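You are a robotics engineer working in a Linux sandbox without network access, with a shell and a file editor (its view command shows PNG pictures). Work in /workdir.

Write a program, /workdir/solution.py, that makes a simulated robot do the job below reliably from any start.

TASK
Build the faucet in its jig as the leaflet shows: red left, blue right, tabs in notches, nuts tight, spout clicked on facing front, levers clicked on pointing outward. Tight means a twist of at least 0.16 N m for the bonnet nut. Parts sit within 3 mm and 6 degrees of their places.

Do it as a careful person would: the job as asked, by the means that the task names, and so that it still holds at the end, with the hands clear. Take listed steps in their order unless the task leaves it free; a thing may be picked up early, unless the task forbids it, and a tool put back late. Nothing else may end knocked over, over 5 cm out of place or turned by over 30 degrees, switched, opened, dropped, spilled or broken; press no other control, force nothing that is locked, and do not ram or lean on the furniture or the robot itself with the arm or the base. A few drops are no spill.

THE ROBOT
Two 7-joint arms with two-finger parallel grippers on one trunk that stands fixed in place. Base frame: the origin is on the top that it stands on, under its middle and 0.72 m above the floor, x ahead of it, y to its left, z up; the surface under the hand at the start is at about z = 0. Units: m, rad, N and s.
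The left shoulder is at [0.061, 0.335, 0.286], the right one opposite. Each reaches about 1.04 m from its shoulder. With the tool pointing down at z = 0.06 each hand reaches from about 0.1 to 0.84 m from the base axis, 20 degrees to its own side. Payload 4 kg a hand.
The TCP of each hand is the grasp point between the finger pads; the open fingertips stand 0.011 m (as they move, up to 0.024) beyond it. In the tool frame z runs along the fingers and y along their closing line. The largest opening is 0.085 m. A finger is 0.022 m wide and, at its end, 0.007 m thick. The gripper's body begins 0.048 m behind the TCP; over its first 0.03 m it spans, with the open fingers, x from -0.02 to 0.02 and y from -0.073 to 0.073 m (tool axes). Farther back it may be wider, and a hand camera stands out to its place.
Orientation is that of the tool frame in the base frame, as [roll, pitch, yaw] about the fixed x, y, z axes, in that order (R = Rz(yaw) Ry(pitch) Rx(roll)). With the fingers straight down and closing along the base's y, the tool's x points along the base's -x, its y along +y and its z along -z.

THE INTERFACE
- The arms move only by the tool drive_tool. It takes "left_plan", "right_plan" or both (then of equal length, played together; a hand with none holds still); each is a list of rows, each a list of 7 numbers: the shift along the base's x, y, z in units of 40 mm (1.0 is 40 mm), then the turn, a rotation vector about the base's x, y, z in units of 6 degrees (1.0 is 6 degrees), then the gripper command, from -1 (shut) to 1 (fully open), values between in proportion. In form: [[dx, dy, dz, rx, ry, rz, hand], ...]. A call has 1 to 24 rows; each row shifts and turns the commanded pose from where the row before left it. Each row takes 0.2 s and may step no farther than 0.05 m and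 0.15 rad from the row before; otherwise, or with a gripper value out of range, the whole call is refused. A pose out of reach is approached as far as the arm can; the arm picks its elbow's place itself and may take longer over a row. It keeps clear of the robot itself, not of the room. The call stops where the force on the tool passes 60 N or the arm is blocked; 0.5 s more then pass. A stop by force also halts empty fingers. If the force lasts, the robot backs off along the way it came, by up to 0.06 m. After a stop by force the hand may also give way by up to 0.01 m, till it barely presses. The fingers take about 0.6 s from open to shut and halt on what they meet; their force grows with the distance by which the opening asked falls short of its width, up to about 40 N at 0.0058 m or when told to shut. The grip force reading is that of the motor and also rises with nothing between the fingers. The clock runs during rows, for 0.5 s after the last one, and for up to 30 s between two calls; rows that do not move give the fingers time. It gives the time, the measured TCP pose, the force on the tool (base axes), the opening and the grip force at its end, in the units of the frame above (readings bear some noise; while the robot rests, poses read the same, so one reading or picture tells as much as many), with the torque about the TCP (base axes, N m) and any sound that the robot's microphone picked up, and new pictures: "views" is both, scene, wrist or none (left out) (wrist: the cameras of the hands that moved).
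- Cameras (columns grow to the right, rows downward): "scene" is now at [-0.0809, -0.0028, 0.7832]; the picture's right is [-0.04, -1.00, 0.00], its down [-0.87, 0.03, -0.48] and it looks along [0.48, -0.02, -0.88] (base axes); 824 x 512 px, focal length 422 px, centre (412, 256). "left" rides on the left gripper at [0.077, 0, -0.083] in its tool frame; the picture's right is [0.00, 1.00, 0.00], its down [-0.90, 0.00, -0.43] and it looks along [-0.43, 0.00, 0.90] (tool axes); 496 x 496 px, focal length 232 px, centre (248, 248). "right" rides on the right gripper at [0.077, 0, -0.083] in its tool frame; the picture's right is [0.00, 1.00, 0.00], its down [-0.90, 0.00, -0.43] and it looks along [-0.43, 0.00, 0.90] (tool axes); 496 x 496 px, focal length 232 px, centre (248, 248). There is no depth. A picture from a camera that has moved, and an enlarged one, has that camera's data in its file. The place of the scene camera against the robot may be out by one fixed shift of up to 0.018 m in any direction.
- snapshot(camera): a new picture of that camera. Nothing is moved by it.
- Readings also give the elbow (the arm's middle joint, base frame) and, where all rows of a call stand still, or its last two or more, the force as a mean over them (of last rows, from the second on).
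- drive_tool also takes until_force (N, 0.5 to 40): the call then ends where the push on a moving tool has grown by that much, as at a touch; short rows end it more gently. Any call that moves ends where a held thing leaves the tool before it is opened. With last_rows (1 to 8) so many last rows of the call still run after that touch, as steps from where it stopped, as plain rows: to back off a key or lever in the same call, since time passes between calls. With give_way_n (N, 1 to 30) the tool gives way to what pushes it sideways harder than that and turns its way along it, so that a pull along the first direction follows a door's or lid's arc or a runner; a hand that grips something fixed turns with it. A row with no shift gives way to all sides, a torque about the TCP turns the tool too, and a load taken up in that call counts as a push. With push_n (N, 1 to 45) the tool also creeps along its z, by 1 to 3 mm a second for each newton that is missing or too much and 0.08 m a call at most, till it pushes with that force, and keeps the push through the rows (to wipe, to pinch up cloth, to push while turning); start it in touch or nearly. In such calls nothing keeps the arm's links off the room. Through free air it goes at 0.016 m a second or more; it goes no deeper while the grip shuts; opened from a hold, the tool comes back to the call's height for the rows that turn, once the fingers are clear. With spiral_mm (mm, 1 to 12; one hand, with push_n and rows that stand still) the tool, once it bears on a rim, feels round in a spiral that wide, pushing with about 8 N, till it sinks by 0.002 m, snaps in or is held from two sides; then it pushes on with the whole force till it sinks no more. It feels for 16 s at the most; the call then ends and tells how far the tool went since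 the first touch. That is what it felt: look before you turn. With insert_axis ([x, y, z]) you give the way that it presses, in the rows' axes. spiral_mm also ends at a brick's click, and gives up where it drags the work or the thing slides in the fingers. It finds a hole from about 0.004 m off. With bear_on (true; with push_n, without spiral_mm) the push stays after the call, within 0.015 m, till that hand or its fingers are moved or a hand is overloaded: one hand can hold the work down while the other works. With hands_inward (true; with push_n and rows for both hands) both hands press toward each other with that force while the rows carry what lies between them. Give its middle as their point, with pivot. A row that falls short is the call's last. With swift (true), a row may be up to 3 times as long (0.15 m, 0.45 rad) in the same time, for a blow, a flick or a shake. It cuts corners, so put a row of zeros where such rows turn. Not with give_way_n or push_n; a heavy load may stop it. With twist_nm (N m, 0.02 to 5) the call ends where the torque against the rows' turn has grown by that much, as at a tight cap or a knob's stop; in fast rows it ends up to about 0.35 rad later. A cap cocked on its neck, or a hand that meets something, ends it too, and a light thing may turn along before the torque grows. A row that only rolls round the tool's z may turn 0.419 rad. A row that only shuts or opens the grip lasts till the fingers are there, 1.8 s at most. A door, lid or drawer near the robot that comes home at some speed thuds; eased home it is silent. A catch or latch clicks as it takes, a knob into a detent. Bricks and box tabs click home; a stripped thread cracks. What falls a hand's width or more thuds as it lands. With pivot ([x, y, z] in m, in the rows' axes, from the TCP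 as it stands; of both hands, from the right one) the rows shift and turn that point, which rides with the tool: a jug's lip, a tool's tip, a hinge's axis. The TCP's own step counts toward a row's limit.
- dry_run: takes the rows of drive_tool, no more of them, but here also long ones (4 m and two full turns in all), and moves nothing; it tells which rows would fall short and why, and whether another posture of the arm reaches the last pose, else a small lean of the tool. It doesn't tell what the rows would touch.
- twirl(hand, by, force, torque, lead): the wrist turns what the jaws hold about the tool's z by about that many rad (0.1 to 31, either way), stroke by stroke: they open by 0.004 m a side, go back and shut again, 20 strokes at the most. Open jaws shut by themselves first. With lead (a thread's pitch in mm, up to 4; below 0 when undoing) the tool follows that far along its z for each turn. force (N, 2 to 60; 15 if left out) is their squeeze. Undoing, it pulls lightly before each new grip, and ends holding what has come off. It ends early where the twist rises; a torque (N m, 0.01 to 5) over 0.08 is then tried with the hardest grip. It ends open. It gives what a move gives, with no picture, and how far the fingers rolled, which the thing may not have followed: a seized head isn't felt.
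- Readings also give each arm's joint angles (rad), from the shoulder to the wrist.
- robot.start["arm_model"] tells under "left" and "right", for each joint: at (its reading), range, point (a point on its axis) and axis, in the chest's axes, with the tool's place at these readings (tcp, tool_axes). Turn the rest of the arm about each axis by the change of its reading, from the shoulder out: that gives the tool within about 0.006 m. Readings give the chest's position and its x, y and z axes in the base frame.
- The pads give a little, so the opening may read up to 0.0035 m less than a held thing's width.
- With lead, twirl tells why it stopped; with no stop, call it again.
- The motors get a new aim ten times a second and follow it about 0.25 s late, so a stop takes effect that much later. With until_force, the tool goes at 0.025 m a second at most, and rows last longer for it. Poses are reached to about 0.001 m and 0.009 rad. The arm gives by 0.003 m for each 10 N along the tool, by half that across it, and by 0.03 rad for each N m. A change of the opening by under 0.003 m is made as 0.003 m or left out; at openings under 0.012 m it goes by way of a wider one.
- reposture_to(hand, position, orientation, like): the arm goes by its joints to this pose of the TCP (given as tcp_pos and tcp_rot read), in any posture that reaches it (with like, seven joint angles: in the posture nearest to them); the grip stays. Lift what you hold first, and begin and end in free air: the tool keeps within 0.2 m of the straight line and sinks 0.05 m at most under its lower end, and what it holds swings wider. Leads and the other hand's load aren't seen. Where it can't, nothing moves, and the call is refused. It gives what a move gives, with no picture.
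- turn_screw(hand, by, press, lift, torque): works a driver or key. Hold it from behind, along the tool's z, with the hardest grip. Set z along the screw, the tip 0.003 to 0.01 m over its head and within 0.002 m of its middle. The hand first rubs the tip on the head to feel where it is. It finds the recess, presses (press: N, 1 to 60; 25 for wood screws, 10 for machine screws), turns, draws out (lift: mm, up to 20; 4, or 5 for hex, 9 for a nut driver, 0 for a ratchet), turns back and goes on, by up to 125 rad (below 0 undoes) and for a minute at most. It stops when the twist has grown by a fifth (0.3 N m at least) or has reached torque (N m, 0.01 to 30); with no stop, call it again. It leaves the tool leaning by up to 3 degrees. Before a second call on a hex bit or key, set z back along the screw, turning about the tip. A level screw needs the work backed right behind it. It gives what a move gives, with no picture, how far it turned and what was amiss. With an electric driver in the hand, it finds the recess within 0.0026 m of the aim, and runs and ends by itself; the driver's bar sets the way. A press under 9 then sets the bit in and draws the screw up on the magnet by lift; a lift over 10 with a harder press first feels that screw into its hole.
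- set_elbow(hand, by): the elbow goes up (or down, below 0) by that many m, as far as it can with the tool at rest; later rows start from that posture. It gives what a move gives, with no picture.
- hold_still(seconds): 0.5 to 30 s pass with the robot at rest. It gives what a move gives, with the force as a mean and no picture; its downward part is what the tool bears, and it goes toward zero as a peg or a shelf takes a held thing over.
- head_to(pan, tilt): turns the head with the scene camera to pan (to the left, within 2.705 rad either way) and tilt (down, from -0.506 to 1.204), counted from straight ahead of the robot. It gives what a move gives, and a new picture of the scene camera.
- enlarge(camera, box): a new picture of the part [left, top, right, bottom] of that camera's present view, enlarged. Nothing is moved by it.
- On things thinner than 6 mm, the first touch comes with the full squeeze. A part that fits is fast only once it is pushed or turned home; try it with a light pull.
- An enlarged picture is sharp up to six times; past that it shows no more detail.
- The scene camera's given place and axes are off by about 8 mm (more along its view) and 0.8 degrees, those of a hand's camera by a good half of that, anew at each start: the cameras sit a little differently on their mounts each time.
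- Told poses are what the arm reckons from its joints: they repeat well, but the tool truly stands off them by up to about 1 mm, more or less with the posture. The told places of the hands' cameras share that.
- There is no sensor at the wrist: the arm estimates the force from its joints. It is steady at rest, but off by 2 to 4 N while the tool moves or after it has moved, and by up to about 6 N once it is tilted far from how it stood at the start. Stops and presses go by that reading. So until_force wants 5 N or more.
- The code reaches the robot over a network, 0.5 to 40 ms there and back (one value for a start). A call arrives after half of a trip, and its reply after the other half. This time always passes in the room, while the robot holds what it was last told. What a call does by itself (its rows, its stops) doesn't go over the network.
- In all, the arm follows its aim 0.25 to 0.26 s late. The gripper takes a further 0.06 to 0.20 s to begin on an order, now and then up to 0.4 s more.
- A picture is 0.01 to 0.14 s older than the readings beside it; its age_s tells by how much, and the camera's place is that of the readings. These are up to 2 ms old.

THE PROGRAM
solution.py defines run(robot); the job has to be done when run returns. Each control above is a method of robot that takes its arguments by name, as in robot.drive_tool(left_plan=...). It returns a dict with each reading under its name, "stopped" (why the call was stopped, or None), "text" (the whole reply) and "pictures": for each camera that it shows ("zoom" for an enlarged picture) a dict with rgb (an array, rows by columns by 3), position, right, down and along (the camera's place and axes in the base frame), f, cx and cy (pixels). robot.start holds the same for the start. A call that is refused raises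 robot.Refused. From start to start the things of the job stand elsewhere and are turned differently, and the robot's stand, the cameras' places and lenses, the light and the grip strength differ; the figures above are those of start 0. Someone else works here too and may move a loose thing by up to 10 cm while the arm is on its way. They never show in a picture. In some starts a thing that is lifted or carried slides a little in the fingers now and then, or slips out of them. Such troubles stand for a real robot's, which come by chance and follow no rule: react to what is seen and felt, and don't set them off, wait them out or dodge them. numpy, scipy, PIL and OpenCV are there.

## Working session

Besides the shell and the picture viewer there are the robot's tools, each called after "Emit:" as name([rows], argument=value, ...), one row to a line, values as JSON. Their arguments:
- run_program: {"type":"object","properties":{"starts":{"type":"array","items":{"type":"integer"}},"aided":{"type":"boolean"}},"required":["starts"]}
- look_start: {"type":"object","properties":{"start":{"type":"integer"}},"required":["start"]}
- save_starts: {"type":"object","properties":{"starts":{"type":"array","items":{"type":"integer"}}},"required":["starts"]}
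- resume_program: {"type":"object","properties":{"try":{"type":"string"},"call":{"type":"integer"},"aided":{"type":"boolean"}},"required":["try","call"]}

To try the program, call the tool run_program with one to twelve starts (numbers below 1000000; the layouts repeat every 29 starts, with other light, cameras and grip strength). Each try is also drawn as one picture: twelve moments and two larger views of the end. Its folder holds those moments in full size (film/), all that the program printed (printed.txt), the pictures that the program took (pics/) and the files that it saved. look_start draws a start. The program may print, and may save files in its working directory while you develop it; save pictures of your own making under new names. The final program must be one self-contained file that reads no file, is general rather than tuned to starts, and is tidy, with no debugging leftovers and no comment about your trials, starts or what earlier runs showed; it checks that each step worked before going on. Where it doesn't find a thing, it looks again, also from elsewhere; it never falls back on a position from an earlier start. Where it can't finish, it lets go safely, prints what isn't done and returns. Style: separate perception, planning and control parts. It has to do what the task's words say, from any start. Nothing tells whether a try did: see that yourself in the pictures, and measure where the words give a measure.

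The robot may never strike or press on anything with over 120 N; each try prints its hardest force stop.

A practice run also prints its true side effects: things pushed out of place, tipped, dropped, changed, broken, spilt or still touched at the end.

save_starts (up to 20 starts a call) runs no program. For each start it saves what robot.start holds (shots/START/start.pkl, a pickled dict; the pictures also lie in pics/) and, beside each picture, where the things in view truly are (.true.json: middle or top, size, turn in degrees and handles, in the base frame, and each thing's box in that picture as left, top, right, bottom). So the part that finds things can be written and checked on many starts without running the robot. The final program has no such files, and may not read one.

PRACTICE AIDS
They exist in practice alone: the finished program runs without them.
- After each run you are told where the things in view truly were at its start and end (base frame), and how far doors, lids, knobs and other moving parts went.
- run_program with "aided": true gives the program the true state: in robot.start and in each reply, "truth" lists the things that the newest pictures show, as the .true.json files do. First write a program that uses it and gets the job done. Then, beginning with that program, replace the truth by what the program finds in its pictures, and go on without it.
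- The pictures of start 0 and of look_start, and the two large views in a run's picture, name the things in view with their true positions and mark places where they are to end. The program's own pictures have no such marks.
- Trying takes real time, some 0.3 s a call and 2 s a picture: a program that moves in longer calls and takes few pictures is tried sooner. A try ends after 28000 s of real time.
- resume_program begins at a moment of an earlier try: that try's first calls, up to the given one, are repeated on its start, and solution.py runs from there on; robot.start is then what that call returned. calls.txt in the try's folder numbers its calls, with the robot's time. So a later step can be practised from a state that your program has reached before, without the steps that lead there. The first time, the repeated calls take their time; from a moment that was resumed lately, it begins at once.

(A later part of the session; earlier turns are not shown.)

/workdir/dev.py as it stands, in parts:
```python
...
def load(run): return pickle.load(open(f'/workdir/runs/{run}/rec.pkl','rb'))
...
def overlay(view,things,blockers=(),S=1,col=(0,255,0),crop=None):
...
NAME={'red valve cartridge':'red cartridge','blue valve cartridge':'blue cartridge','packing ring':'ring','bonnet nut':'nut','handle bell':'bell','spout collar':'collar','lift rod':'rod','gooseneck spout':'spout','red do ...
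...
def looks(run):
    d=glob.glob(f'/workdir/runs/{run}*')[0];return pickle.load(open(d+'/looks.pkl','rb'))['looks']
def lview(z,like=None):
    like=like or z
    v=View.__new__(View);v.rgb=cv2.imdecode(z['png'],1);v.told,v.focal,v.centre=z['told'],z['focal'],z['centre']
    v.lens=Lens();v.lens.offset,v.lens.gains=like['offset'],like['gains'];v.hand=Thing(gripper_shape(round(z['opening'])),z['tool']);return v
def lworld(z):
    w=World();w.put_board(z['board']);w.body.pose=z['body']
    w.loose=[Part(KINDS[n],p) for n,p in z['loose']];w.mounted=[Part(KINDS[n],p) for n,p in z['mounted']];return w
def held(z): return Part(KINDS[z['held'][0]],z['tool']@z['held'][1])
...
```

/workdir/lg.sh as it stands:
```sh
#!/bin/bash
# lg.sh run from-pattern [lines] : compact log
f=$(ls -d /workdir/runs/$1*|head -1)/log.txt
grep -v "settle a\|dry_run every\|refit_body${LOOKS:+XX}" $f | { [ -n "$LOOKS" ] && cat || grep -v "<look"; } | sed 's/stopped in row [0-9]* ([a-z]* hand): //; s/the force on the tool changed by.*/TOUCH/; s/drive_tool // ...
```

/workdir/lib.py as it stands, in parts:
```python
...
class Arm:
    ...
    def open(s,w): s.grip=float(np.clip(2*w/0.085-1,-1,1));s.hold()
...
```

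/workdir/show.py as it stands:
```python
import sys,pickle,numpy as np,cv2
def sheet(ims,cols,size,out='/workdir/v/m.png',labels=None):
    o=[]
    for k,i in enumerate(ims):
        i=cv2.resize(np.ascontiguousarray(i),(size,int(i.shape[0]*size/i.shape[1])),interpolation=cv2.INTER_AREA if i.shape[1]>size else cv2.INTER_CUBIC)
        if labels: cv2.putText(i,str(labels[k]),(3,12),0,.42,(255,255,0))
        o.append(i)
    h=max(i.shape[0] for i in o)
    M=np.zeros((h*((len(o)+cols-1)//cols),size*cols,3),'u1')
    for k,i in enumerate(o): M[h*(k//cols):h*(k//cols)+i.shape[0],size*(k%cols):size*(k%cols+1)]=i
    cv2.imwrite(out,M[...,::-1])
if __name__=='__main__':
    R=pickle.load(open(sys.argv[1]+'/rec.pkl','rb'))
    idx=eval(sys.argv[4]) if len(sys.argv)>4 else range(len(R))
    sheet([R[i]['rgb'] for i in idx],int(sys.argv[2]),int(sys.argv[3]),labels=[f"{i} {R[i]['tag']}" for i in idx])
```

```bash
cd /workdir; rm -f hook.py; for d in runs/032*; do echo -n "${d#runs/} drops $(grep -c 'HOOK DROP' $d/log.txt) slips $(grep -c SLIP $d/log.txt) crash $(grep -c CRASH $d/log.txt) "; tail -1 $d/log.txt; done; LOOKS=1 ./lg.sh "032*start152" "fill right cartridge" 400 | sed '/fill left ring/,$d' | grep -v "dry_run" | cut -c1-150 | tail -60
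```

```text
032_start130 drops 8 slips 8 crash 2 1952 END cpu 1130.66 wait 7015.5 real 8706.59
032_start131 drops 8 slips 10 crash 1 1149 END cpu 593.6 wait 2507.74 real 4455.55
032_start133 drops 3 slips 4 crash 0  724 END cpu 284.19 wait 1855.0 real 2792.02
032_start135 drops 7 slips 7 crash 0  936 END cpu 403.27 wait 2351.58 real 3760.28
032_start139 drops 5 slips 8 crash 1 1126 END cpu 1004.43 wait 2773.75 real 5214.82
032_start140 drops 4 slips 4 crash 0  927 END cpu 395.92 wait 2328.44 real 3750.08
032_start141 drops 9 slips 11 crash 1 1121 END cpu 666.67 wait 2477.45 real 4418.32
032_start143 drops 4 slips 4 crash 0  847 END cpu 596.84 wait 2272.05 real 4011.9
032_start145 drops 4 slips 5 crash 0  806 END cpu 363.61 wait 2082.01 real 3485.91
032_start150 drops 6 slips 6 crash 0 1219 END cpu 505.48 wait 2730.36 real 4416.77
032_start152 drops 9 slips 15 crash 1 1298 END cpu 923.41 wait 2968.26 real 5176.5
032_start154 drops 5 slips 9 crash 0 1551 END cpu 748.74 wait 5786.19 real 7246.94
 212 <look 37 [239.3 -45. 310.2 -0.1 0.2 -269.8] 
 214 <look 38 [334.2 -45.5 310.4 -0.1 0.2 -269.9] 
 216 <look 39 [424. -45.7 310. -0.1 0.3 -269.8] 
 218 <look 40 [519.1 -45.4 309.6 -0.1 0.3 -269.8] 
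 220 <look 41 [609. -45.4 310.8 -0.1 0.2 -269.8] 
 220 <locate ring 0.84 [169.9 -81.5 20.9 0. 0. ] ERR[-0.1 0.5 0.9 0. 0. ] 
 220 <locate ring 0.75 [169.9 -16.6 21.3 0. 0. ] ERR[-0.1 0.4 1.2 0. 0. ] 
 220 <locate rod 0.7 [160.2 53.3 12.8 0. 0.9] ERR[0.2 0.3 0.8 0. 0. ] 
 220 <locate blue lever 0.63 [605.3 -77. 10.3 0. 90.8] ERR[-0.1 0.3 -0.8 0. 0.8] 
 220 <locate spout 0.56 [340.1 58.6 11.9 0. 0.1] ERR[-0. 0.7 -1.4 0. 0.1] 
 220 <locate red lever 0.57 [665.5 -77. 9.5 0. 89.8] ERR[0.6 0.3 -1.6 0. -0.2] 
 220 <locate nut 0.69 [100.1 -72.6 12.8 7. 26.1] ERR[-0.3 0.7 0.8 7. -0.9] 
 220 <locate nut 0.66 [105. -11.9 12.2 0. -0.3] ERR[0. 0.1 0.2 0. -0.3] 
 220 <locate collar 0.41 [300.3 -130.4 8.4 35. -108.9] ERR[-0.7 0.3 -1.5 0. 0. ] 
 220 <locate bell 0.49 [542. 36.4 11.1 0. 176. ] ERR[0. 0.4 -0.9 0. 0. ] 
 220 <locate bell 0.51 [620.2 -140.6 6.8 18.4 -117. ] ERR[0.2 0.2 -0.4 -0.6 0. ] 
 220 spot_parts
 220 <locate blue cartridge 0.52 [295.9 17.5 13.1 0. 45.5] ERR[-0.1 0.5 1.1 0. -0.5] (1.8s)
 220 <spot_parts ['blue cartridge'] (2.3s)
 220 spot_parts
 220 <spot_parts [] 
 220 inspect
 223 <look 42 [342.7 66.3 185.1 -0.3 0.1 -239.9] 
 225 <look 43 [199.2 18.1 185.7 -0.2 -0.1 -239.9] 
 225 <locate blue cartridge 0.72 [295.9 17.6 12.5 0. 45.6] ERR[-0.1 0.6 0.5 0. -0.4] (1.6s)
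 226 <plan_step mounts True cost 0.28 w 8.8 lean 0.17 open 22.8 22.8 [295.9 17.6 65. 0. 0. -119.4] [430.8 -62.2 116.5 -0.2 0. -75.1] 
 226 take
 227 grip 22.9
 230 <look 44 [295.6 19.2 109.9 -0. -0.2 -119.3] 
 230 <quality 0.73 [295.6 17.6 12.5 0.1 45.4] ERR[-0.4 0.6 0.5 0.1 -0.6] 
 232 . {'until_force': 9} t 365.6 [295.7 16.8 65.3] F [1.5 -0.4 0.2] w 22.9 None 
 234 grip 8.9
 234 <take opening 8.9 of 8.8 
 236 carry
 239 <look 45 [430.4 -60.6 155.2 0.2 0.1 -75.1] 
 239 <fit_in_hand 1 0.83 change [0.1 0.2 0.5] [-0.1 0.1 0.1] ERR[-0.4 0.3 -0.1 0.3 -0.2] 
 239 insert
 242 <hold_at miss [0.3 -0.4 0. ] [0.4 -0. -0.2] 
 243 . {'until_force': 6} t 377.1 [430.5 -62.4 134.7] F [0. 0. 0.8] w 8.9 TOUCH
 243 <push_on at [0.3 17.3 0.4 -0.2] 
 243 drive_home
 244 bear aim [430.5 -62.4 130.7] at [430.5 -62.3 134.5] F [-1.5 -1.7 9.1] 
 245 bear aim [430.4 -62.6 126.7] at [430.9 -61.9 131.9] F [0.4 -0.4 9.6] 
 246 bear aim [430.2 -62.9 122.7] at [430.9 -61.7 130.7] F [0. 0.3 17.1] 
 247 bear aim [429.9 -63.4 118.7] at [430.7 -61.8 127.3] F [0.9 0.4 18.2] 
 248 bear aim [429.8 -63.8 114.7] at [430.9 -61.8 123.6] F [1.3 -0.9 18.6] 
 249 bear aim [429.6 -64.3 110.7] at [431.1 -62.4 119.6] F [0. 3.3 14.6] 
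 250 bear aim [429.2 -64.1 106.7] at [431. -62.3 117.2] F [1. 0.2 21.1] 
 251 bear aim [428.9 -64.2 102.7] at [431. -62.2 117.2] F [0.4 -1.2 28.3] 
 252 bear aim [428.5 -64.4 98.7] at [430.9 -62.1 114.2] F [0.4 -0.8 30.4] 
 253 bear aim [430.9 -62.1 114.2] at [430.9 -62.1 114.2] F [0.5 1.5 1.8] 
 255 examine
 256 ELBOW set from 61.82 to 29.54 [311. -312. 623.1] moved [0.2 0.5 -0.2]
 260 <look 46 [427.4 -110.6 185.1 -0.1 0.1 -90. ] 
 262 <look 47 [379.8 -111. 185.3 0. 0.2 -29.7] 
 262 <refit_body 0.67 [379.9 -62.6 0. 0.2 -0.1] 
 262 <locate blue cartridge 0.65 [430.9 -62.6 64.7 0. 90.2] ERR[-0.1 0.4 0.7 0. 0.2] 
 262 <locate blue cartridge 0.43 [431.2 -62.3 68.7 0. 90.1] ERR[0.2 0.7 4.7 0. 0.1] 
 262 <locate blue cartridge 0.44 [431.2 -62.3 69. 0. 90.3] ERR[0.2 0.7 5. 0. 0.3] 
 262 <examine True off place [0.1 0.7 0.2 0.4] fast True ERR[-0.1 0.4 0.7 0. 0.2] (5.8s)
```

```bash
cd /workdir; export OPENBLAS_NUM_THREADS=1 PYTHONPATH=$PYTHONPATH:/workdir:/workdir/t; cat > t/trace.py <<'E'
from dev import *
L=looks(sys.argv[1]);last=[]
for i,z in enumerate(L):
    for t in z['truth'] or []:
        if NAME.get(t['name'])==sys.argv[2]:
            c=np.array(t['centre'])*1000
            if all(np.linalg.norm(c-l)>4 for l in last[-(2 if sys.argv[2] in('ring','nut','bell') else 1):]): print(i,z['calls'],z['tag'][:3],c,t['tilt'],t['yaw']);last.append(c)
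E
python t/trace.py 032_start152 "blue cartridge";  LOOKS=1 ./lg.sh "032*start152" "fill left ring" 1500 | sed '/fill collar/,$d' | grep -v "dry_run\|<locate\|<look\|spot_parts\|bear aim" | cut -c1-150 | grep "fill\|HOOK\|SETB\|plan_\|push_on\|<exam\|twirl\|heard"
```

```text
0 9 ['build', 'learn_kit', 'wide_views'] [294.  19.  42.] 0 136.0
45 239 ['fill', 'fetch', 'carry'] [431. -61. 132.] 0 180.0
46 260 ['fill', 'examine', 'close_views'] [431. -63.  94.] 0 180.0
76 390 ['fetch', 'survey', 'wide_views'] [ 773. -204.    9.] 90 -8.0
 262 fill left ring ==================== t 398.4 cpu 111.19 wait 423.35
 267 <plan_step mounts True cost 1.24 w 23.2 lean 0.17 open 37.2 37.2 [171.7 -78.8 42. -8.7 5. -119.9] [331.5 -59.6 112.2 -7.2 7.1 -135.2] 
 282 <push_on at [0.7 0.3 0.2 0. ] 
 290 <examine True off place [0.9 -0.3 0.2 0. ] fast False ERR[-0.9 0.9 -0.4 0. 0. ] (5.6s)
 290 fill right ring ==================== t 437.4 cpu 117.94 wait 473.52
 295 <plan_step mounts True cost 1.34 w 23.2 lean 0.18 open 37.2 37.2 [171.6 -14. 41.8 -8.7 5. -119.9] [433.7 -60.4 112.2 -5.2 8.7 -150.2] 
 305 HOOK DROP after 287.96 [[170. -12. 72.]
 309 . {} t 462.1 [433.1 -59.8 157.4] F [-0.7 -0.2 0.2] w 31.1 None ['heard: thud']
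 311 SETBACK carry the part slipped out of the fingers
 332 <plan_step mounts True cost 3.1 w 23.2 lean 0.18 open 37.2 37.2 [266.8 57.4 37.2 -0. 0. -119.9] [430.6 -62.1 115.3 -0.2 0. -150.2] 
 344 . {} t 508.1 [266.9 57. 161.9] F [2.1 1.1 1.1] w 0.0 the held thing left the tool; the comma ['heard: thud']
 344 SETBACK carry the part slipped out of the fingers
 366 <plan_step mounts True cost 2.72 w 23.2 lean 0.18 open 37.2 37.2 [267.2 59.2 37.5 -0. -0. -134.9] [430.6 -62.1 115.3 -0.2 0. -150.2] 
 385 SLIP at [431.2 -63.5 120.5 0.2 -1. -150.2] in ['fill', 'fetch', 'insert', 'push_on']
 385 SETBACK push_on the part slipped out of the fingers
 389 . {} t 577.5 [609. -45.8 310.1] F [-0.9 -0.1 0.2] w 85.1 None ['heard: thud, thud, thud']
 407 <plan_step mounts True cost 3.7 w 23.2 lean 0.18 open 32.2 37.2 [660. -215.9 24.9 0. -0. -164.9] [430.6 -62.1 115.3 -0.2 0. -150.2] 
 421 . {} t 617.4 [460.1 -81. 161.1] F [-1.3 0.8 0.2] w 0.0 the held thing left the tool; the comma ['heard: thud']
 421 SETBACK carry the part slipped out of the fingers
 442 <plan_step mounts True cost 3.85 w 23.2 lean 0.18 open 29.2 37.2 [500.4 -108.3 36.8 0. 0. -164.9] [430.6 -62.1 115.3 -0.2 0. -150.2] 
 460 <push_on at [0.7 -2. 0.3 0. ] 
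 468 <examine True off place [1.4 -1.3 0.2 0. ] fast False ERR[-0.8 0.1 -1.4 0. 0. ] (6.6s)
 468 fill left nut ==================== t 681.4 cpu 147.28 wait 790.2
 473 <plan_step mounts True cost 5.3 w 31 lean 0.18 open 45 45 [101. -74.1 38.6 0. 0. -243.2] [328.1 -61.5 108.2 -0.2 0. -135.1] 
 491 <push_on at [0.5 4.9 0.2 0. ] 
 492 . twirl {'by': 31, 'force': 15, 'torque': 0.35, 'lead': 1.5} t 780.8 [328.1 -62.5 110.4] F [1.2 -0.6 0.1] w 47.4 None 
 493 . twirl {'by': 31, 'force': 15, 'torque': 0.35, 'lead': 1.5} t 819.4 [328.1 -61.6 109.5] F [-0.2 -0.5 0. ] w 47.4 the twist at the wrist rose to 
 506 <examine True off place [0.1 0.1 0.2 0. ] fast True ERR[-0.4 0.9 0.1 0. -0.1] (5.1s)
 506 fill right nut ==================== t 844.7 cpu 153.82 wait 1180.3
 511 <plan_step mounts False cost 7.73 w 31 lean 0.0 open 45 45 [114.5 -17.2 40.1 15. 26. -210. ] [479.1 -201.4 28.4 -15. 26. -150. ] (1.7s)
 536 <plan_step mounts True cost 1.07 w 31 lean 0.19 open 45 45 [469.8 -207.2 26.9 -0. 0. -150. ] [430.6 -61.2 108.1 -0.2 0. -149.5] 
 545 HOOK DROP after 216.62 [[470. -208. 58.]
 547 . {} t 900.0 [429. -61.1 163.8] F [0.3 -1.7 -0.5] w 39.2 None ['heard: thud']
 549 SETBACK carry the part slipped out of the fingers
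 570 <plan_step mounts True cost 1.18 w 31 lean 0.19 open 45 45 [446.3 -176.4 26.4 0. 0. -175.1] [430.6 -61.2 108.1 -0.2 0. -149.5] 
 586 <push_on at [0.4 5. 0.2 0. ] 
 587 . twirl {'by': 31, 'force': 15, 'torque': 0.35, 'lead': 1.5} t 1017.3 [429.4 -63. 111.7] F [0.5 -0.2 0.7] w 47.4 None 
 588 . twirl {'by': 31, 'force': 15, 'torque': 0.35, 'lead': 1.5} t 1066.8 [430.8 -62.9 111.2] F [1.4 0.1 2.2] w 47.4 the twist at the wrist rose to t
 596 <examine True off place [0.2 -0.2 0.2 0. ] fast True ERR[0.3 0.7 -0.3 0. -0.2] (9.9s)
```

```bash
cd /workdir; export OPENBLAS_NUM_THREADS=1 PYTHONPATH=$PYTHONPATH:/workdir:/workdir/t; awk '$1>=374 && $1<=390' runs/032_start152/log.txt | cut -c1-260 | sed 's/  */ /g'; sed -n '384,389p' runs/032_start152/calls.txt | cut -c1-300; python - <<'E'
from dev import *
D=pickle.load(open('runs/032_start152/looks.pkl','rb'))
for q in D['q']:
    if 383<q[0]<391: print(q[0],q[1],q[2][:3,3])
L=D['looks']
sheet([overlay(lview(L[i]),[held(L[i])]) for i in range(72,76) if L[i]['held']],3,450)
E
```

```text
 374 settle asked [-0.2 0.5 1.1] [ 0. 0. -0.] got [-0.1 0.9 1.4] [ 0.1 -0.1 -0. ] lag [-0.9 1.1 0.1] [ 0.2 -0.1 -0. ]
 375 grip 21.8
 375 <take opening 21.8 of 23.2 
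 377 carry
 380 <look 75 [ 429.7 -61.4 161.1 -0.1 0.2 -150.1] 
 380 <fit_in_hand 1 0.74 change [-0.3 0.1 0.4] [-0.1 -0.9 -0. ] ERR[ 0.2 0.2 -0.6 1.1 0. ] 
 380 insert
 381 settle asked [ 1. -0.6 -7.4] [ 0.5 -0.9 0. ] got [ 0.4 0.2 -7.4] [ 0.6 -1.1 0.1] lag [-1.8 1.4 -0.2] [ 0.1 -0. 0.1]
 382 settle asked [ 0.4 -0.6 -0. ] [-0. -0. 0.] got [ 1.4 -0.5 0.4] [-0. 0. -0.1] lag [-0.8 1.5 0.2] [0.1 0. 0.1]
 383 settle asked [-0.5 -0.2 -0.2] [-0. -0. 0.] got [-1.5 -1. -0.5] [-0. 0. 0.1] lag [-1.8 0.6 -0.1] [0.1 0. 0.1]
 384 settle asked [0.3 0.3 0. ] [-0. -0. 0.] got [0.1 1.1 0.4] [ 0. -0. -0.1] lag [-2. 1.4 0.3] [0.1 0. 0.1]
 384 <hold_at miss [-0.6 0.4 0.3] [ 0.1 -0.1 -0. ] 
 385 . drive_tool {'until_force': 6} t 567.1 [431.2 -63.5 120.5] F [ 0.9 -1.5 2.6] w 14.4 stopped in row 11 (right hand): the force on the tool changed by as mu 
 385 SLIP at [ 431.2 -63.5 120.5 0.2 -1. -150.2] in ['fill', 'fetch', 'insert', 'push_on']
 385 SETBACK push_on the part slipped out of the fingers
 385 make_safe
 386 survey
 389 . drive_tool {} t 577.5 [609. -45.8 310.1] F [-0.9 -0.1 0.2] w 85.1 None ['heard: thud, thud, thud']
 390 <look 76 [ 609. -45.8 310.1 -0.1 -0.2 -270.1] 
384 564.4 s drive_tool
385 567.1 s drive_tool
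386 569.2 s drive_tool
387 570.9 s drive_tool
388 575.2 s drive_tool
389 577.5 s drive_tool
384 drive_tool [430.1 -61.6 154. ]
385 drive_tool [431.2 -63.5 120.5]
386 drive_tool [430.1 -61.9 164.1]
387 drive_tool [429.5 -62.2 309. ]
388 drive_tool [609.1 -46.3 308.7]
389 drive_tool [609.  -45.8 310.1]
```

```bash
cd /workdir; for s in 130 154; do LOOKS=1 ./lg.sh "032*start$s" "fill right nut" 1500 | sed '/fill collar/,$d' | grep -v "dry_run\|spot_parts\|bear aim" | cut -c1-150 | grep -B1 "<fit_in\|<plan_step\|HOOK\|SETB\|push_on\|<exam\|twirl\|heard\|<quality" | grep -v "^--\|until_force" | head -48; done
```

```text
 426 <locate nut 0.71 [696.2 31.3 11.4 0. 40.5] ERR[0.2 0.3 -0.6 0. -0.5] 
 427 <plan_step mounts True cost 2.35 w 31 lean 0.18 open 45 45 [696.2 31.3 38.5 0. -0. 130.5] [369.9 61.2 108. 0.2 -0. 135.3] 
 431 <look 90 [696.6 30.9 84.7 0.1 -0.1 130.5] 
 431 <quality 0.74 [695.8 31. 11.4 0.2 40.5] ERR[-0.2 -0.1 -0.6 0.2 -0.5] 
 436 carry
 436 HOOK DROP after 146.02 [[695. 31. 67.]
 [370. 61. 162.]]
 438 . {} t 735.8 [370.4 60.9 162.4] F [1.5 -0.1 0.2] w 39.2 None ['heard: thud']
 440 SLIP at [371. 60.7 162.2 0.4 -0. 135.3] in ['carry', 'travel', 'go', 'check']
 440 SETBACK carry the part slipped out of the fingers
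 460 <locate nut 0.37 [610.1 66.3 28.3 178.7 -12. ] ERR[-0.1 0.5 0.3 -1.3 0. ] (1.7s)
 461 <plan_step mounts True cost 1.18 w 31 lean 0.18 open 45 45 [609.9 66.5 38.6 -0. 0. 198. ] [369.9 61.2 108. 0.2 -0. 135.3] 
 465 <look 99 [609.9 65.3 82.9 0.4 -0.1 197.7] 
 465 <quality 0.48 [610. 66.2 11.5 0.2 48.1] ERR[0. 0.2 -0.5 -179.8 0. ] 
 473 <look 100 [370.6 60.3 164.3 0.1 -0. 135.2] 
 473 <fit_in_hand 1 0.59 change [-0.5 0.1 -0.1] [0.3 -2. 0.1] ERR[-0.7 0.4 0.2 -177.9 0. ] 
 477 <push_on at [0.3 13. 0.2 0. ] 
 478 <look 101 [369.9 61.2 122. -1.2 -1.2 135.3] 
 478 <fit_in_hand 1 0.6 change [0.1 0.3 -0.4] [0.3 0. -0.2] ERR[-0.2 -0.4 0.2 -177.4 0. ] 
 481 <look 102 [369.4 60.9 157. -1.2 -1.2 135.3] 
 481 <fit_in_hand 1 0.57 change [0.1 0. 0.2] [0.1 0.1 -0. ] ERR[-0.6 -0.8 0.1 -177.2 0. ] 
 486 <push_on at [0.4 13.2 0.6 0. ] 
 487 <look 103 [369.9 61.7 122. -1.2 -1.2 135.3] 
 487 <fit_in_hand 1 0.64 change [0.2 -0.1 -0.2] [0.1 0.2 -0.3] ERR[0.1 -0. 0.2 -177.1 0. ] 
 489 <push_on at [0.5 13.4 1.1 0. ] 
 492 <look 104 [369. 61.3 156. -1.4 -1.1 135.2] 
 492 <fit_in_hand 1 0.57 change [0.1 0.1 0.3] [-0. -0.3 0.2] ERR[-0.8 -0.6 -0.1 -177.4 0. ] 
 494 <push_on at [0.6 13. 0.5 0. ] 
 495 <look 105 [369.8 62.3 121.9 -1.4 -1.1 135.2] 
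 495 <fit_in_hand 1 0.63 change [-0. -0.1 -0.3] [0. 0.3 -0.1] ERR[-0.1 -0.5 0.1 -177.3 0. ] 
 497 <push_on at [4.1 13.2 1.2 0. ] 
 500 <look 106 [367.4 66.2 156.6 -1.9 -1.7 135.6] 
 500 <fit_in_hand 1 0.57 change [-0.2 0.2 -0.1] [-0. -0.4 0.3] ERR[-0.5 -0.8 -0.1 -176.2 0. ] 
 504 <push_on at [0.3 13.5 0.2 0. ] 
 505 <look 107 [368.2 64. 122. -2. -0.8 135.6] 
 505 <fit_in_hand 1 0.57 change [0.3 -0. 0.2] [0.3 0.2 -0.3] ERR[-0.8 -0.2 0.1 -177.7 0. ] 
 507 <push_on at [3.4 12.9 0.6 0. ] 
 510 <look 108 [368.6 60.2 157.3 -1.5 -1. 135.7] 
 510 <fit_in_hand 1 0.58 change [-0.3 -0. -0.3] [-0.2 -0.1 0.1] ERR[-0.5 -0.6 0.7 -177.5 0. ] 
 510 <refit_body 0.32 [420.6 61.5 -0.1 0.2 180. ] 
 510 SETBACK insert the part does not go on to its place
 515 <look 109 [478.9 207.2 52.3 -1.8 -0.7 136.2] 
 515 <fit_in_hand 1 0.55 change [-0. -0.2 0.3] [-0.1 -0.1 0. ] ERR[-0.2 -0.6 0.4 -177.7 0. ] 
 525 <locate nut 0.46 [481.1 207.9 -0.6 0. 45.9] ERR[0.1 -0.1 -0.6 -180. 0. ] (1.0s)
 526 <plan_step mounts True cost 1.12 w 31 lean 0.18 open 45 45 [481.1 207.9 26.6 0. 0. 135.9] [369.6 61.2 108. 0.2 -0. 135. ] 
 530 <look 112 [479.7 207.2 71.6 0.1 0.1 136. ] 
 530 <quality 0.44 [480.6 207.7 -0.6 0.3 46.1] ERR[-0.4 -0.3 -0.5 -179.7 0. ] 
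 539 <look 113 [369.1 61.8 164.1 0.1 -0.2 135.1] 
 346 <locate nut 0.7 [104.5 -12.4 11.8 0. 0. ] ERR[-0.5 -0.4 -0.2 0. 0. ] 
 347 <plan_step mounts False cost 7.18 w 31 lean 0.0 open 45 45 [113.9 -17.8 40.1 15. 26. -210. ] [479.4 -201.5 28.4 -15. 26. -150. ] (1.5s)
 352 <look 72 [133.3 -29.4 78.8 15. 26.2 -209.9] 
 352 <quality 0.75 [105.4 -12.4 11.8 0.6 -0.1] ERR[0.4 -0.4 -0.2 0.6 -0.1] 
 360 <look 73 [478.9 -201.7 52.2 -14.9 26.1 -150.1] 
 360 <fit_in_hand 1 0.77 change [-0.1 -0.1 -0. ] [0.3 -0.8 0. ] ERR[1. 0.3 -0.6 0.8 -0.3] 
 372 <locate nut 0.81 [469.4 -207.5 -0.2 0. 0.2] ERR[0.4 -0.5 -0.2 0. 0.2] 
 373 <plan_step mounts True cost 1.07 w 31 lean 0.12 open 45 45 [469.4 -207.5 26.9 0. 0. -149.8] [431.8 -62.2 107.9 0.1 0.1 -149.1] 
 377 <look 76 [469.5 -208. 72.4 0.2 -0.4 -149.9] 
 377 <quality 0.75 [469.5 -207.8 -0.1 0.3 0.4] ERR[0.5 -0.8 -0.1 0.3 0.4] 
 382 carry
 383 . {} t 705.3 [470. -207.8 163.3] F [-0.6 1.1 0. ] w 0.0 the held thing left the tool; the comma ['heard: thud']
 383 SLIP at [470. -207.8 163.3 -0.2 0.5 -149.3] in ['carry', 'travel', 'go', 'check']
 383 SETBACK carry the part slipped out of the fingers
 404 <locate nut 0.46 [441.5 -165.2 -0.8 0. 3.8] (1.1s)
 405 <plan_step mounts True cost 1.15 w 31 lean 0.12 open 45 45 [441.5 -165.2 26.3 -0. -0. -146.2] [431.8 -62.2 107.9 0.1 0.1 -149.1] 
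 409 <look 85 [441.8 -164.6 70.6 0. 0. -146.5] 
 409 <quality 0.43 [441.1 -166. -0.7 0.2 3.9] 
 418 <look 86 [432.7 -61.4 162.4 0.2 0.3 -148.9] 
 418 <fit_in_hand 1 0.63 change [0.2 0.1 -0.3] [0.1 -2. 0.3] ERR[0.1 -0.2 -0.7 -176.8 0. ] 
 421 <push_on at [0.5 12.8 0.1 0. ] 
 422 <look 87 [431.2 -62.6 120.6 1.1 -1.7 -149. ] 
 422 <fit_in_hand 1 0.6 change [0.2 0.3 -0.9] [0.3 0.2 0. ] ERR[0.6 -0.3 0.4 -177.4 0. ] 
 425 <look 88 [430.9 -62.9 155. 1.2 -1.8 -149. ] 
 425 <fit_in_hand 1 0.61 change [0.3 0. 0. ] [0.1 0.1 -0.3] ERR[0.6 -0.4 0.8 -177.3 0. ] 
 428 <push_on at [0.1 13.9 0.6 0. ] 
 429 <look 89 [429.9 -62.2 120.9 1.1 -1.7 -149. ] 
 429 <fit_in_hand 1 0.63 change [0.2 -0.1 -0. ] [0.1 0.1 -0.1] ERR[0.7 0.4 0.7 -177.2 0. ] 
 431 <push_on at [3. 13.9 1.1 0. ] 
 434 <look 90 [426.6 -60.9 155.3 0.4 -2.6 -149.5] 
 434 <fit_in_hand 1 0.62 change [-0.1 -0. -0.3] [0. -0. -0.1] ERR[0.6 -0.6 0.4 -176.1 0. ] 
 439 <push_on at [0.3 14.2 0. 0. ] 
 440 <look 91 [428.7 -62.2 120.9 0.3 -1.5 -149.5] 
 440 <fit_in_hand 1 0.61 change [0.1 0.1 -0.2] [0.2 -0.2 -0.1] ERR[0.5 0. 1.2 -177.6 0. ] 
 442 <push_on at [3.1 13.2 0.9 0. ] 
 445 <look 92 [426.6 -64.8 154.4 1.1 -2.2 -149.9] 
 445 <fit_in_hand 1 0.61 change [-0.1 0.2 -0.7] [0.1 0.1 -0.1] ERR[0.6 -0.6 0.4 -175.9 0. ] 
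 447 <push_on at [0.2 43.5 0.1 0. ] 
 448 <look 93 [429. -63. 149.3 0.1 -1.7 -149.8] 
 448 <fit_in_hand 1 0.62 change [0.1 -0.2 -0.3] [0. 0.4 -0.2] ERR[0.8 0.1 1.6 -177.7 0. ] 
 450 <push_on at [2.7 13.9 0.6 0. ] 
 453 <look 94 [425.4 -58.3 153.3 0.1 -1.9 -149.7] 
 453 <fit_in_hand 1 0.61 change [0.3 -0. 0.6] [-0.1 -0.4 0.1] ERR[0.6 0. 0.9 -177.8 0. ] 
 453 <refit_body 0.35 [379.2 -61.6 -0.1 0.1 0.3] 
 453 SETBACK insert the part does not go on to its place
 459 <look 95 [466.2 -204.9 50.3 0.1 -1.9 -149.8] 
 459 <fit_in_hand 1 0.57 change [-0.2 0.1 -0.6] [-0. 0.1 -0.1] ERR[1.2 0.2 0.5 -177.8 0. ] 
 472 <locate nut 0.49 [469. -207.3 -0.3 0. 0.4] ERR[-0. -0.3 -0.3 -180. 0. ] (1.2s)
```

```bash
cd /workdir; export OPENBLAS_NUM_THREADS=1 PYTHONPATH=$PYTHONPATH:/workdir:/workdir/t; cat > t/x.py <<'E'
from dev import *
L=looks('032_start130');M=looks('032_start154')
pickle.dump({('130',i):L[i] for i in (88,89,90,97,98,99,100,110,111,112)}|{('154',i):M[i] for i in (74,75,83,84,85,86,96,97,98)},open('t/nutinv.pkl','wb'))
ims=[]
for z in [L[88],L[97],L[98],L[110],L[111],L[112],L[100],M[96]]:
    p=held(z) if z['held'] else min([p for p in lworld(z).loose if p.kind.name=='nut'],key=lambda p:np.linalg.norm(p.middle-z['tool'][:3,3]))
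    ims.append(overlay(lview(z),[],S=2,crop=(p.middle,24)))
sheet(ims,4,400)
E
python t/x.py
```

```text
(no output)
```

View /workdir/v/m.png

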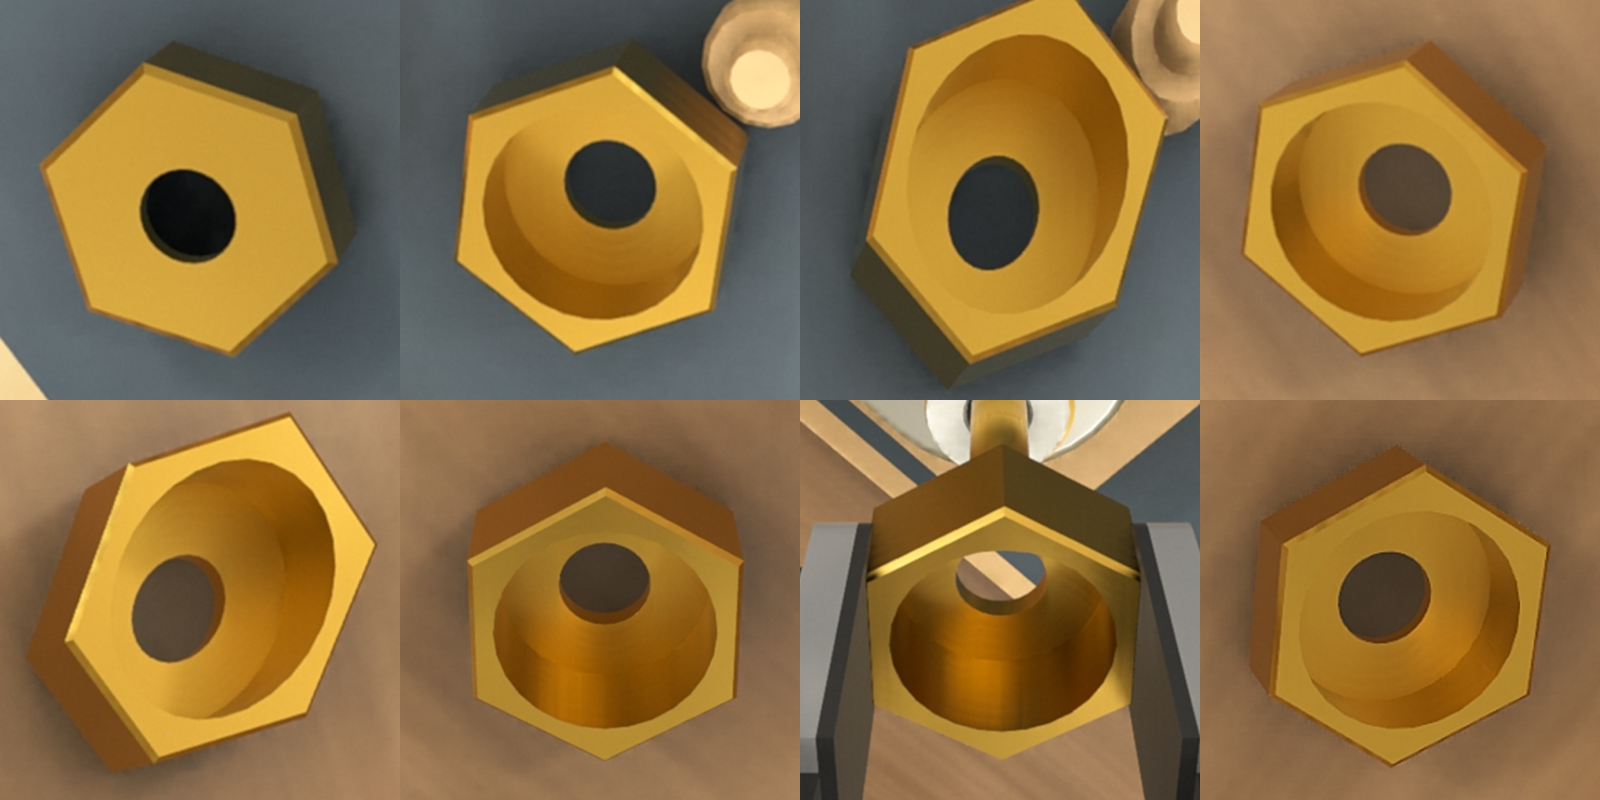

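```bash
cd /workdir; cat > t/errs.py <<'E'
import glob,re,sys,numpy as np
for d in sorted(sum([glob.glob(f'/workdir/runs/{r}*') for r in sys.argv[1:]],[])):
    last=None
    for l in open(d+'/log.txt'):
        w=l.split()
        if len(w)>2 and w[1]=='fill': place=l.split('fill')[1].split('=')[0].strip()
        if len(w)>2 and w[1]=='<look': look=w[2]
        if len(w)>2 and w[1]=='<quality' and 'ERR' in l:
            e=np.array(l.split('ERR[')[1].split(']')[0].split(),float);p=np.array(l.split('[')[1].split(']')[0].split(),float)
            if 'ring' in place and abs(e[3])>90: e[3]=abs(e[3])-180+2*p[3]
            if np.abs(e[:3]).max()>3.5 or abs(e[3])>7 or float(w[2])<.3:
                k=(place,round(e[3]/20))
                if k!=last: print(d[14:],place,w[0],'look',look,'q',w[2],p,e)
                last=k
E
python t/errs.py 032; for s in 130 139 150 152; do echo == $s; LOOKS=1 ./lg.sh "032*start$s" "fill lift rod" 3500 | sed '/fill spout/,$d' | grep "plan_push\|<plan_step m\|HOOK\|SETBACK take\|not where\|until_force': 9\|<take" | cut -c1-150 | head -40; done
```

```text
032_start130 right nut 465 look 99 q 0.48 [6.10e+02 6.62e+01 1.15e+01 2.00e-01 4.81e+01] [   0.     0.2   -0.5 -179.8    0. ]
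032_start130 left bell 1341 look 274 q 0.0 [319.5 -33.4  12.5   0.   58.7] [ 41.5 -58.4   0.5   0.    0. ]
032_start131 left cartridge 103 look 25 q 0.0 [420.4 176.3   9.3  90.  179.2] [ -8.1 -62.7   0.3   0.    0. ]
032_start133 spout 513 look 107 q 0.28 [ 4.600e+02 -5.860e+01  1.160e+01  1.000e-01 -1.795e+02] [ 0.1 -0.9 -1.7  0.1  0.5]
032_start135 spout 581 look 125 q 0.29 [ 4.606e+02 -5.850e+01  1.290e+01  1.000e-01 -1.798e+02] [ 0.7 -0.7 -0.5  0.1  0.2]
032_start139 left nut 392 look 76 q 0.02 [ 1.035e+02 -8.180e+01  1.150e+01  1.000e-01  6.010e+01] [-31.5   3.2  -0.4   0.1  -1.9]
032_start140 left nut 381 look 78 q 0.1 [ 4.748e+02 -2.039e+02  1.200e+00  1.000e-01  3.000e+01] [-38.2  44.1   1.3   0.1   7. ]
032_start140 lift rod 668 look 144 q 0.13 [379.  -43.3  71.6   0.4 -28.7] [-1.9 -2.6  7.6 -3.6  0. ]
032_start140 spout 715 look 152 q 0.28 [3.405e+02 5.850e+01 1.300e+01 3.000e-01 2.000e-01] [ 0.2  0.3 -0.2  0.3  0.2]
032_start141 right cartridge 84 look 18 q 0.25 [457.7 -15.1  11.9   0.  105.1] [-0.3 -0.1 -0.1  0.   0.1]
032_start141 left lever 857 look 208 q 0.26 [ 295.2   14.2   22.    86.2 -154.2] [-0.2 -0.8 -0.6 -3.8  0. ]
032_start145 left nut 318 look 57 q 0.48 [ 4.628e+02 -1.926e+02  3.000e-01  1.000e-01 -6.100e+00] [-1.000e-01  4.000e-01  3.000e-01 -1.799e+02  0.000e+00]
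032_start150 left bell 730 look 136 q 0.01 [ 2.398e+02 -2.790e+01  1.420e+01  1.000e-01 -1.755e+02] [-34.1  44.1   2.2   0.1   0. ]
032_start150 spout 996 look 197 q 0.26 [ 4.598e+02 -5.870e+01  1.470e+01  2.000e-01 -1.800e+02] [-0.1 -0.9  1.3  0.2  0. ]
032_start152 collar 715 look 154 q 0.27 [ 389.  -179.8   18.8  104.6  -64.2] [-0.2 -0.   1.   0.6  0. ]
032_start154 right nut 477 look 98 q 0.46 [ 4.693e+02 -2.072e+02 -3.000e-01  1.000e-01  4.000e-01] [   0.3   -0.2   -0.2 -179.9    0. ]
032_start154 spout 1284 look 271 q 0.22 [379.3 -61.7  88.4   4.4 -88.8] [-0.2  0.4 -1.6  0.4  0.2]
== 130
1557 <plan_step mounts True cost 0.94 w 13.6 lean 0.16 open 27.6 27.6 [637.6 -52. 96.2 -4.9 -8.7 150.7] [419.1 40.7 147.5 -7. -7. 134.5] 
1562 . {'until_force': 9} t 2719.2 [637.3 -51.6 95.2] F [1.8 0.4 2.1] w 27.6 None 
1563 <take opening 13.6 of 13.6 
1565 HOOK DROP after 248.77 [[638. -52. 126.]
1589 <plan_push [476.1 -9.6 38. 0. 24. 90. ] [-43. 0. 0.] [469.2 5.7 12.5 84.2 138.8] (24.1s)
1594 . {'until_force': 9} t 2798.6 [476.4 -9.4 38.4] F [0.3 -0.5 2.2] w 0.0 None 
1595 . {'until_force': 9} t 2801.7 [433.9 -10. 38.9] F [1.8 1. 2.4] w 0.0 None 
1602 <plan_push [437.5 -3.3 39. -12. 0. 270. ] [-35. 0. 0.] [446.2 22.7 13.3 84.3 -65. ] (10.4s)
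1608 . {'until_force': 9} t 2852.3 [437.4 -2.9 38.5] F [2. 0.5 1.7] w 0.0 None 
1609 . {'until_force': 9} t 2854.2 [402.5 -2.9 39.2] F [3. 0.3 1.1] w 0.0 None 
1617 <plan_push [348.4 8.1 38.4 -0. -12. 90. ] [11. -0. 0.] [433.1 25.7 15.4 86.9 -84.1] (11.8s)
1621 . {'until_force': 9} t 2903.8 [347.9 8. 37.1] F [1.5 1.3 1.7] w 0.0 None 
1622 . {'until_force': 9} t 2904.9 [359.7 7.8 37.6] F [0.1 -0.2 0.2] w 0.0 None 
1629 <plan_push [351.7 7.8 38.1 -0. -12. 90. ] [11. -0. 0.] [435.6 26.8 13.1 86.1 161.4] (11.6s)
1633 . {'until_force': 9} t 2949.6 [351.8 7.1 37.2] F [1. 0.6 0. ] w 0.0 None 
1634 . {'until_force': 9} t 2950.7 [363.1 7.7 37.3] F [0.4 0.3 0.9] w 0.0 None 
1641 <plan_push [353.3 6.9 38.1 -0. -12. 270. ] [11. -0. 0.] [436.8 26.6 13.8 86.2 -132.4] (12.3s)
1647 . {'until_force': 9} t 3001.0 [353.2 6.8 38.5] F [1.8 0.5 2. ] w 0.0 None 
1648 . {'until_force': 9} t 3002.1 [364.3 6.8 38.6] F [-0.2 0.3 1.8] w 0.0 None 
1655 <plan_push [427.7 3.5 42.3 -8.5 -8.5 270. ] [-131. 0.1 0. ] [437.5 26.3 17.6 86.5 -101.1] (4.1s)
1660 . {'until_force': 9} t 3048.7 [427.6 4. 42.6] F [1.5 1.5 1. ] w 0.0 None 
1661 . {'until_force': 9} t 3054.0 [309.5 4.1 42.8] F [1.7 -0.1 -0.1] w 0.0 None 
1662 . {'until_force': 9} t 3055.2 [296. 3.9 42.3] F [2.1 1.1 0.2] w 0.0 None 
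1692 <plan_push [314.5 13.4 37.2 0. -0. 90. ] [11. -0. 0.] [409.3 4.7 13.5 85. 148. ] (16.3s)
1696 . {'until_force': 9} t 3153.4 [313.9 13.6 36.8] F [0.7 -0.5 0.9] w 0.0 None 
1697 . {'until_force': 9} t 3154.6 [325.3 13.3 37.1] F [-1.5 0.5 -0.2] w 0.0 None 
1704 <plan_push [318.9 13.3 37.2 0. -0. 90. ] [11. -0. 0.] [413.8 4.5 13.2 85.6 176.5] (17.2s)
1708 . {'until_force': 9} t 3199.2 [319.2 13. 37.2] F [0.6 0.1 0. ] w 0.0 None 
1709 . {'until_force': 9} t 3200.3 [330.2 13.6 36.9] F [-1. 1.1 -0.2] w 0.0 None 
1716 <plan_push [323.9 13. 37.2 0. -0. 90. ] [11. -0. 0.] [418.7 4. 13.5 85.5 146.9] (16.9s)
1720 . {'until_force': 9} t 3244.9 [324. 12.7 37.3] F [0.4 0.8 0. ] w 0.0 None 
1721 . {'until_force': 9} t 3246.0 [335.6 12.6 36.9] F [-0.6 0.9 0.6] w 0.0 None 
1728 <plan_push [329.3 12.6 37.2 0. -0. 270. ] [43. -0. 0.] [424.1 3.6 13.2 85.5 -153.7] (9.6s)
1734 . {'until_force': 9} t 3295.4 [329.4 13.3 37.4] F [-0.1 0.7 1.2] w 0.0 None 
1735 . {'until_force': 9} t 3297.7 [372.2 12.8 37.7] F [0.6 -0.1 -0.3] w 0.0 None 
1742 <plan_push [373.1 5.2 39.3 -8.5 -8.5 270. ] [11. -0. 0.] [458. -5.8 12.6 84.5 115.5] (12.7s)
1747 . {'until_force': 9} t 3343.7 [373. 5.1 39.2] F [0.5 0.3 0.3] w 0.0 None 
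1748 . {'until_force': 9} t 3344.9 [384.5 4.7 39.4] F [0.1 0.9 -0.3] w 0.0 None 
1756 <plan_push [368.8 12.3 37.2 0. -0. 270. ] [11. -0. 0.] [457.5 -10.9 12.2 83.3 97.5] (10.9s)
1760 . {'until_force': 9} t 3391.2 [369.6 12.2 36.5] F [0.8 -0.4 0.1] w 0.0 None 
== 139
 684 <plan_step mounts True cost 0.02 w 13.6 lean 0.19 open 27.6 27.6 [159.5 53.3 96.3 -0. 0. -104.2] [379. -38.2 147.8 -0.1 0.1 -134.2] 
 691 . {'until_force': 9} t 1276.8 [159.8 53.3 96.7] F [0.4 0.7 -1.5] w 27.5 None 
 692 <take opening 13.2 of 13.6 
 716 <plan_push [305.4 48.6 40.3 0. -24. 45.1] [30.5 -30.4 0. ] [296.1 25.2 13.2 85. 12.4] (14.4s)
 724 . {'until_force': 9} t 1360.1 [305.3 49. 39.4] F [0.6 0. -3. ] w 0.0 None 
 725 . {'until_force': 9} t 1362.4 [335.8 18.6 39.4] F [0.5 -0.8 -4.2] w 0.0 None 
 732 <plan_push [323.2 19.9 38.2 -6.2 -23.2 -104.9] [33.8 -9. 0. ] [321.4 -13.7 15.5 87. 103.7] (17.7s)
 736 . {'until_force': 9} t 1409.7 [323.5 20. 37.5] F [0.2 0.9 -3.9] w 0.0 None 
 737 . {'until_force': 9} t 1411.6 [357.1 11.8 38.3] F [0.5 1.1 -2.7] w 0.0 None 
 744 <plan_push [348.3 1.5 39.3 8.5 8.5 -269.9] [35. 0.1 0. ] [347.8 -25.7 14.3 86.9 80. ] (7.5s)
 749 . {'until_force': 9} t 1461.5 [347.6 1. 38.7] F [2.1 0.2 -3.4] w 0.0 None 
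 750 . {'until_force': 9} t 1463.4 [383.2 0.8 38.8] F [0.4 1.1 -2.1] w 0.0 None 
 757 <plan_push [371.3 -3.5 39.3 8.5 8.5 -269.9] [131. 0.2 0. ] [358.3 -25.7 13. 86. 88.9] (3.8s)
 762 . {'until_force': 9} t 1507.1 [370.8 -3.8 38.9] F [1.6 0.6 -0.6] w 0.0 None 
 763 . {'until_force': 9} t 1512.4 [488.8 -3.6 39.1] F [-0.6 0.6 -2.4] w 0.0 None 
 764 . {'until_force': 9} t 1513.5 [503.4 -4.3 39. ] F [0. 1.6 -2.1] w 0.0 None 
 794 <plan_push [469.3 -8.6 37.2 0. -0. -269.9] [-43. -0.1 0. ] [373.9 -8.6 12.7 85.2 -24.8] (20.2s)
 799 . {'until_force': 9} t 1606.5 [469.3 -8.6 36.9] F [1.3 1.3 -2.2] w 0.0 None 
 800 . {'until_force': 9} t 1608.8 [426.4 -8.1 37.3] F [1.6 1.1 -1.7] w 0.0 None 
 807 <plan_push [414.6 0.6 39.3 8.5 -8.5 -269.9] [-19. -0. 0.] [348.6 17.7 12.7 84.9 24. ] (10.7s)
 811 . {'until_force': 9} t 1656.0 [414.3 1.2 38.2] F [1.5 1.4 -2.9] w 0.0 None 
 812 . {'until_force': 9} t 1657.3 [395.7 1.1 38.2] F [1. 0.6 -2.3] w 0.0 None 
 819 <plan_push [353.5 -9.2 37.2 0. -0. -269.9] [131. 0.2 0. ] [346.3 15.2 12.4 85. -100. ] (4.0s)
 823 . {'until_force': 9} t 1703.3 [353.6 -9.1 36.2] F [0.6 0.9 -2.9] w 0.0 None 
 824 . {'until_force': 9} t 1708.7 [471.1 -9.5 36.2] F [0.8 0.7 -2.6] w 0.0 None 
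 825 . {'until_force': 9} t 1709.8 [485.8 -9.2 36. ] F [0.2 0.9 -3.7] w 0.0 None 
 856 <plan_step mounts True cost 8.28 w 13.6 lean 0.19 open 27.6 27.6 [496.6 6.7 40.1 6.7 23.8 -195.8] [384. -57.9 144.1 58.1 14.8 -75.9] 
 861 . {'until_force': 9} t 1779.5 [496.6 6.9 41.1] F [1.7 0.7 -3.1] w 27.9 None 
 862 <take opening 13.2 of 13.6 
== 150
 856 <plan_step mounts True cost 0.51 w 13.6 lean 0.19 open 27.6 27.6 [639.7 -54.2 98.7 -0. -0. 150.5] [419.4 37.2 149.6 0. -0.2 135.2] 
 862 . {'until_force': 9} t 1366.6 [638.6 -53.2 98.3] F [-1.6 0.7 0.6] w 28.1 None 
 863 <take opening 13.5 of 13.6 
 865 HOOK DROP after 133.31 [[639. -54. 129.]
 891 <plan_step mounts False cost 11.89 w 4.4 lean 84.59 open 18.4 18.4 [521.1 -24.3 38.9 -0.2 5.4 182.5] [247.6 -57.8 38.6 -4. 3.7 227.5] (23.5s)
 897 . {'until_force': 9} t 1443.1 [519.9 -24.8 38. ] F [-0.7 0.6 1.3] w 18.2 None 
 902 SETBACK take the fingers did not close on the part
 909 <plan_step mounts False cost 13.93 w 4.4 lean 86.74 open 18.4 18.4 [522.3 -32.9 40.7 -0.5 3.2 188.8] [250.9 -65.6 38.2 -0.5 3.2 188.8] (25.2s)
 915 . {'until_force': 9} t 1490.1 [523. -32.6 40.6] F [-0.2 1.4 0.9] w 18.5 None 
 918 SETBACK take the fingers did not close on the part
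 926 <plan_step mounts False cost 15.49 w 13.6 lean 86.13 open 22.6 27.6 [487.8 -27.9 41.5 -0.7 18.9 182.3] [254.1 -50.9 39. 13.9 -12.8 47.3] (24.3s)
 931 . {'until_force': 9} t 1533.6 [488. -28.7 42.1] F [-1.8 0.4 2.2] w 22.4 None 
 932 <take opening 13.2 of 13.6 
 952 <plan_step mounts True cost 6.82 w 13.6 lean 0.19 open 27.6 27.6 [259.1 -45.6 40.3 -19.3 17.9 47.2] [433.1 49.6 144.8 -40.4 44.2 222.3] 
 958 . {'until_force': 9} t 1577.7 [261.1 -43.6 39.8] F [-2.3 0.7 1.9] w 28.1 None 
 960 <take opening 13.2 of 13.6 
== 152
 975 <plan_step mounts True cost 0.02 w 13.6 lean 0.18 open 27.6 27.6 [160.1 53. 96.5 -0. 0. -104.7] [378.9 -38.9 147.7 -0.2 0. -134.5] 
 980 . {'until_force': 9} t 1766.8 [160.3 53.7 95.9] F [0.9 0.1 1.1] w 27.8 None 
 983 <take opening 13.3 of 13.6 
 985 HOOK DROP after 192.98 [[160. 53. 127.]
1009 <plan_push [313.6 37.2 40.4 -12. -20.8 -0. ] [-25.5 -44.2 0. ] [293.2 5.4 13.3 85.6 -49.9] (8.5s)
1015 . {'until_force': 9} t 1849.3 [313.9 37. 41.1] F [-0.7 0.4 -0.5] w 0.0 None 
1016 . {'until_force': 9} t 1852.0 [288.9 -7.2 41.5] F [0.7 0.7 0.9] w 0.0 None 
1024 <plan_step mounts False cost 21.65 w 4.4 lean 83.34 open 14.0 18.4 [312. 12.5 41. 2.5 -26.1 -138.9] [473.1 -201.4 29.4 -26.1 -2.5 -228.9] (25.0s)
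1030 . {'until_force': 9} t 1900.4 [311.2 12.8 41. ] F [1.2 -0.3 0.8] w 14.4 None 
1031 <take opening 4.1 of 4.4 
1049 <plan_step mounts True cost 8.07 w 13.6 lean 0.18 open 27.6 27.6 [493.7 -236.8 28.3 18.5 15.4 -230.3] [384.2 -58.5 144. 57.8 15.6 -74.9] 
1056 . {'until_force': 9} t 1934.6 [494.4 -238. 28.3] F [1.4 1.8 1.1] w 27.4 None 
1058 <take opening 13.3 of 13.6 
```

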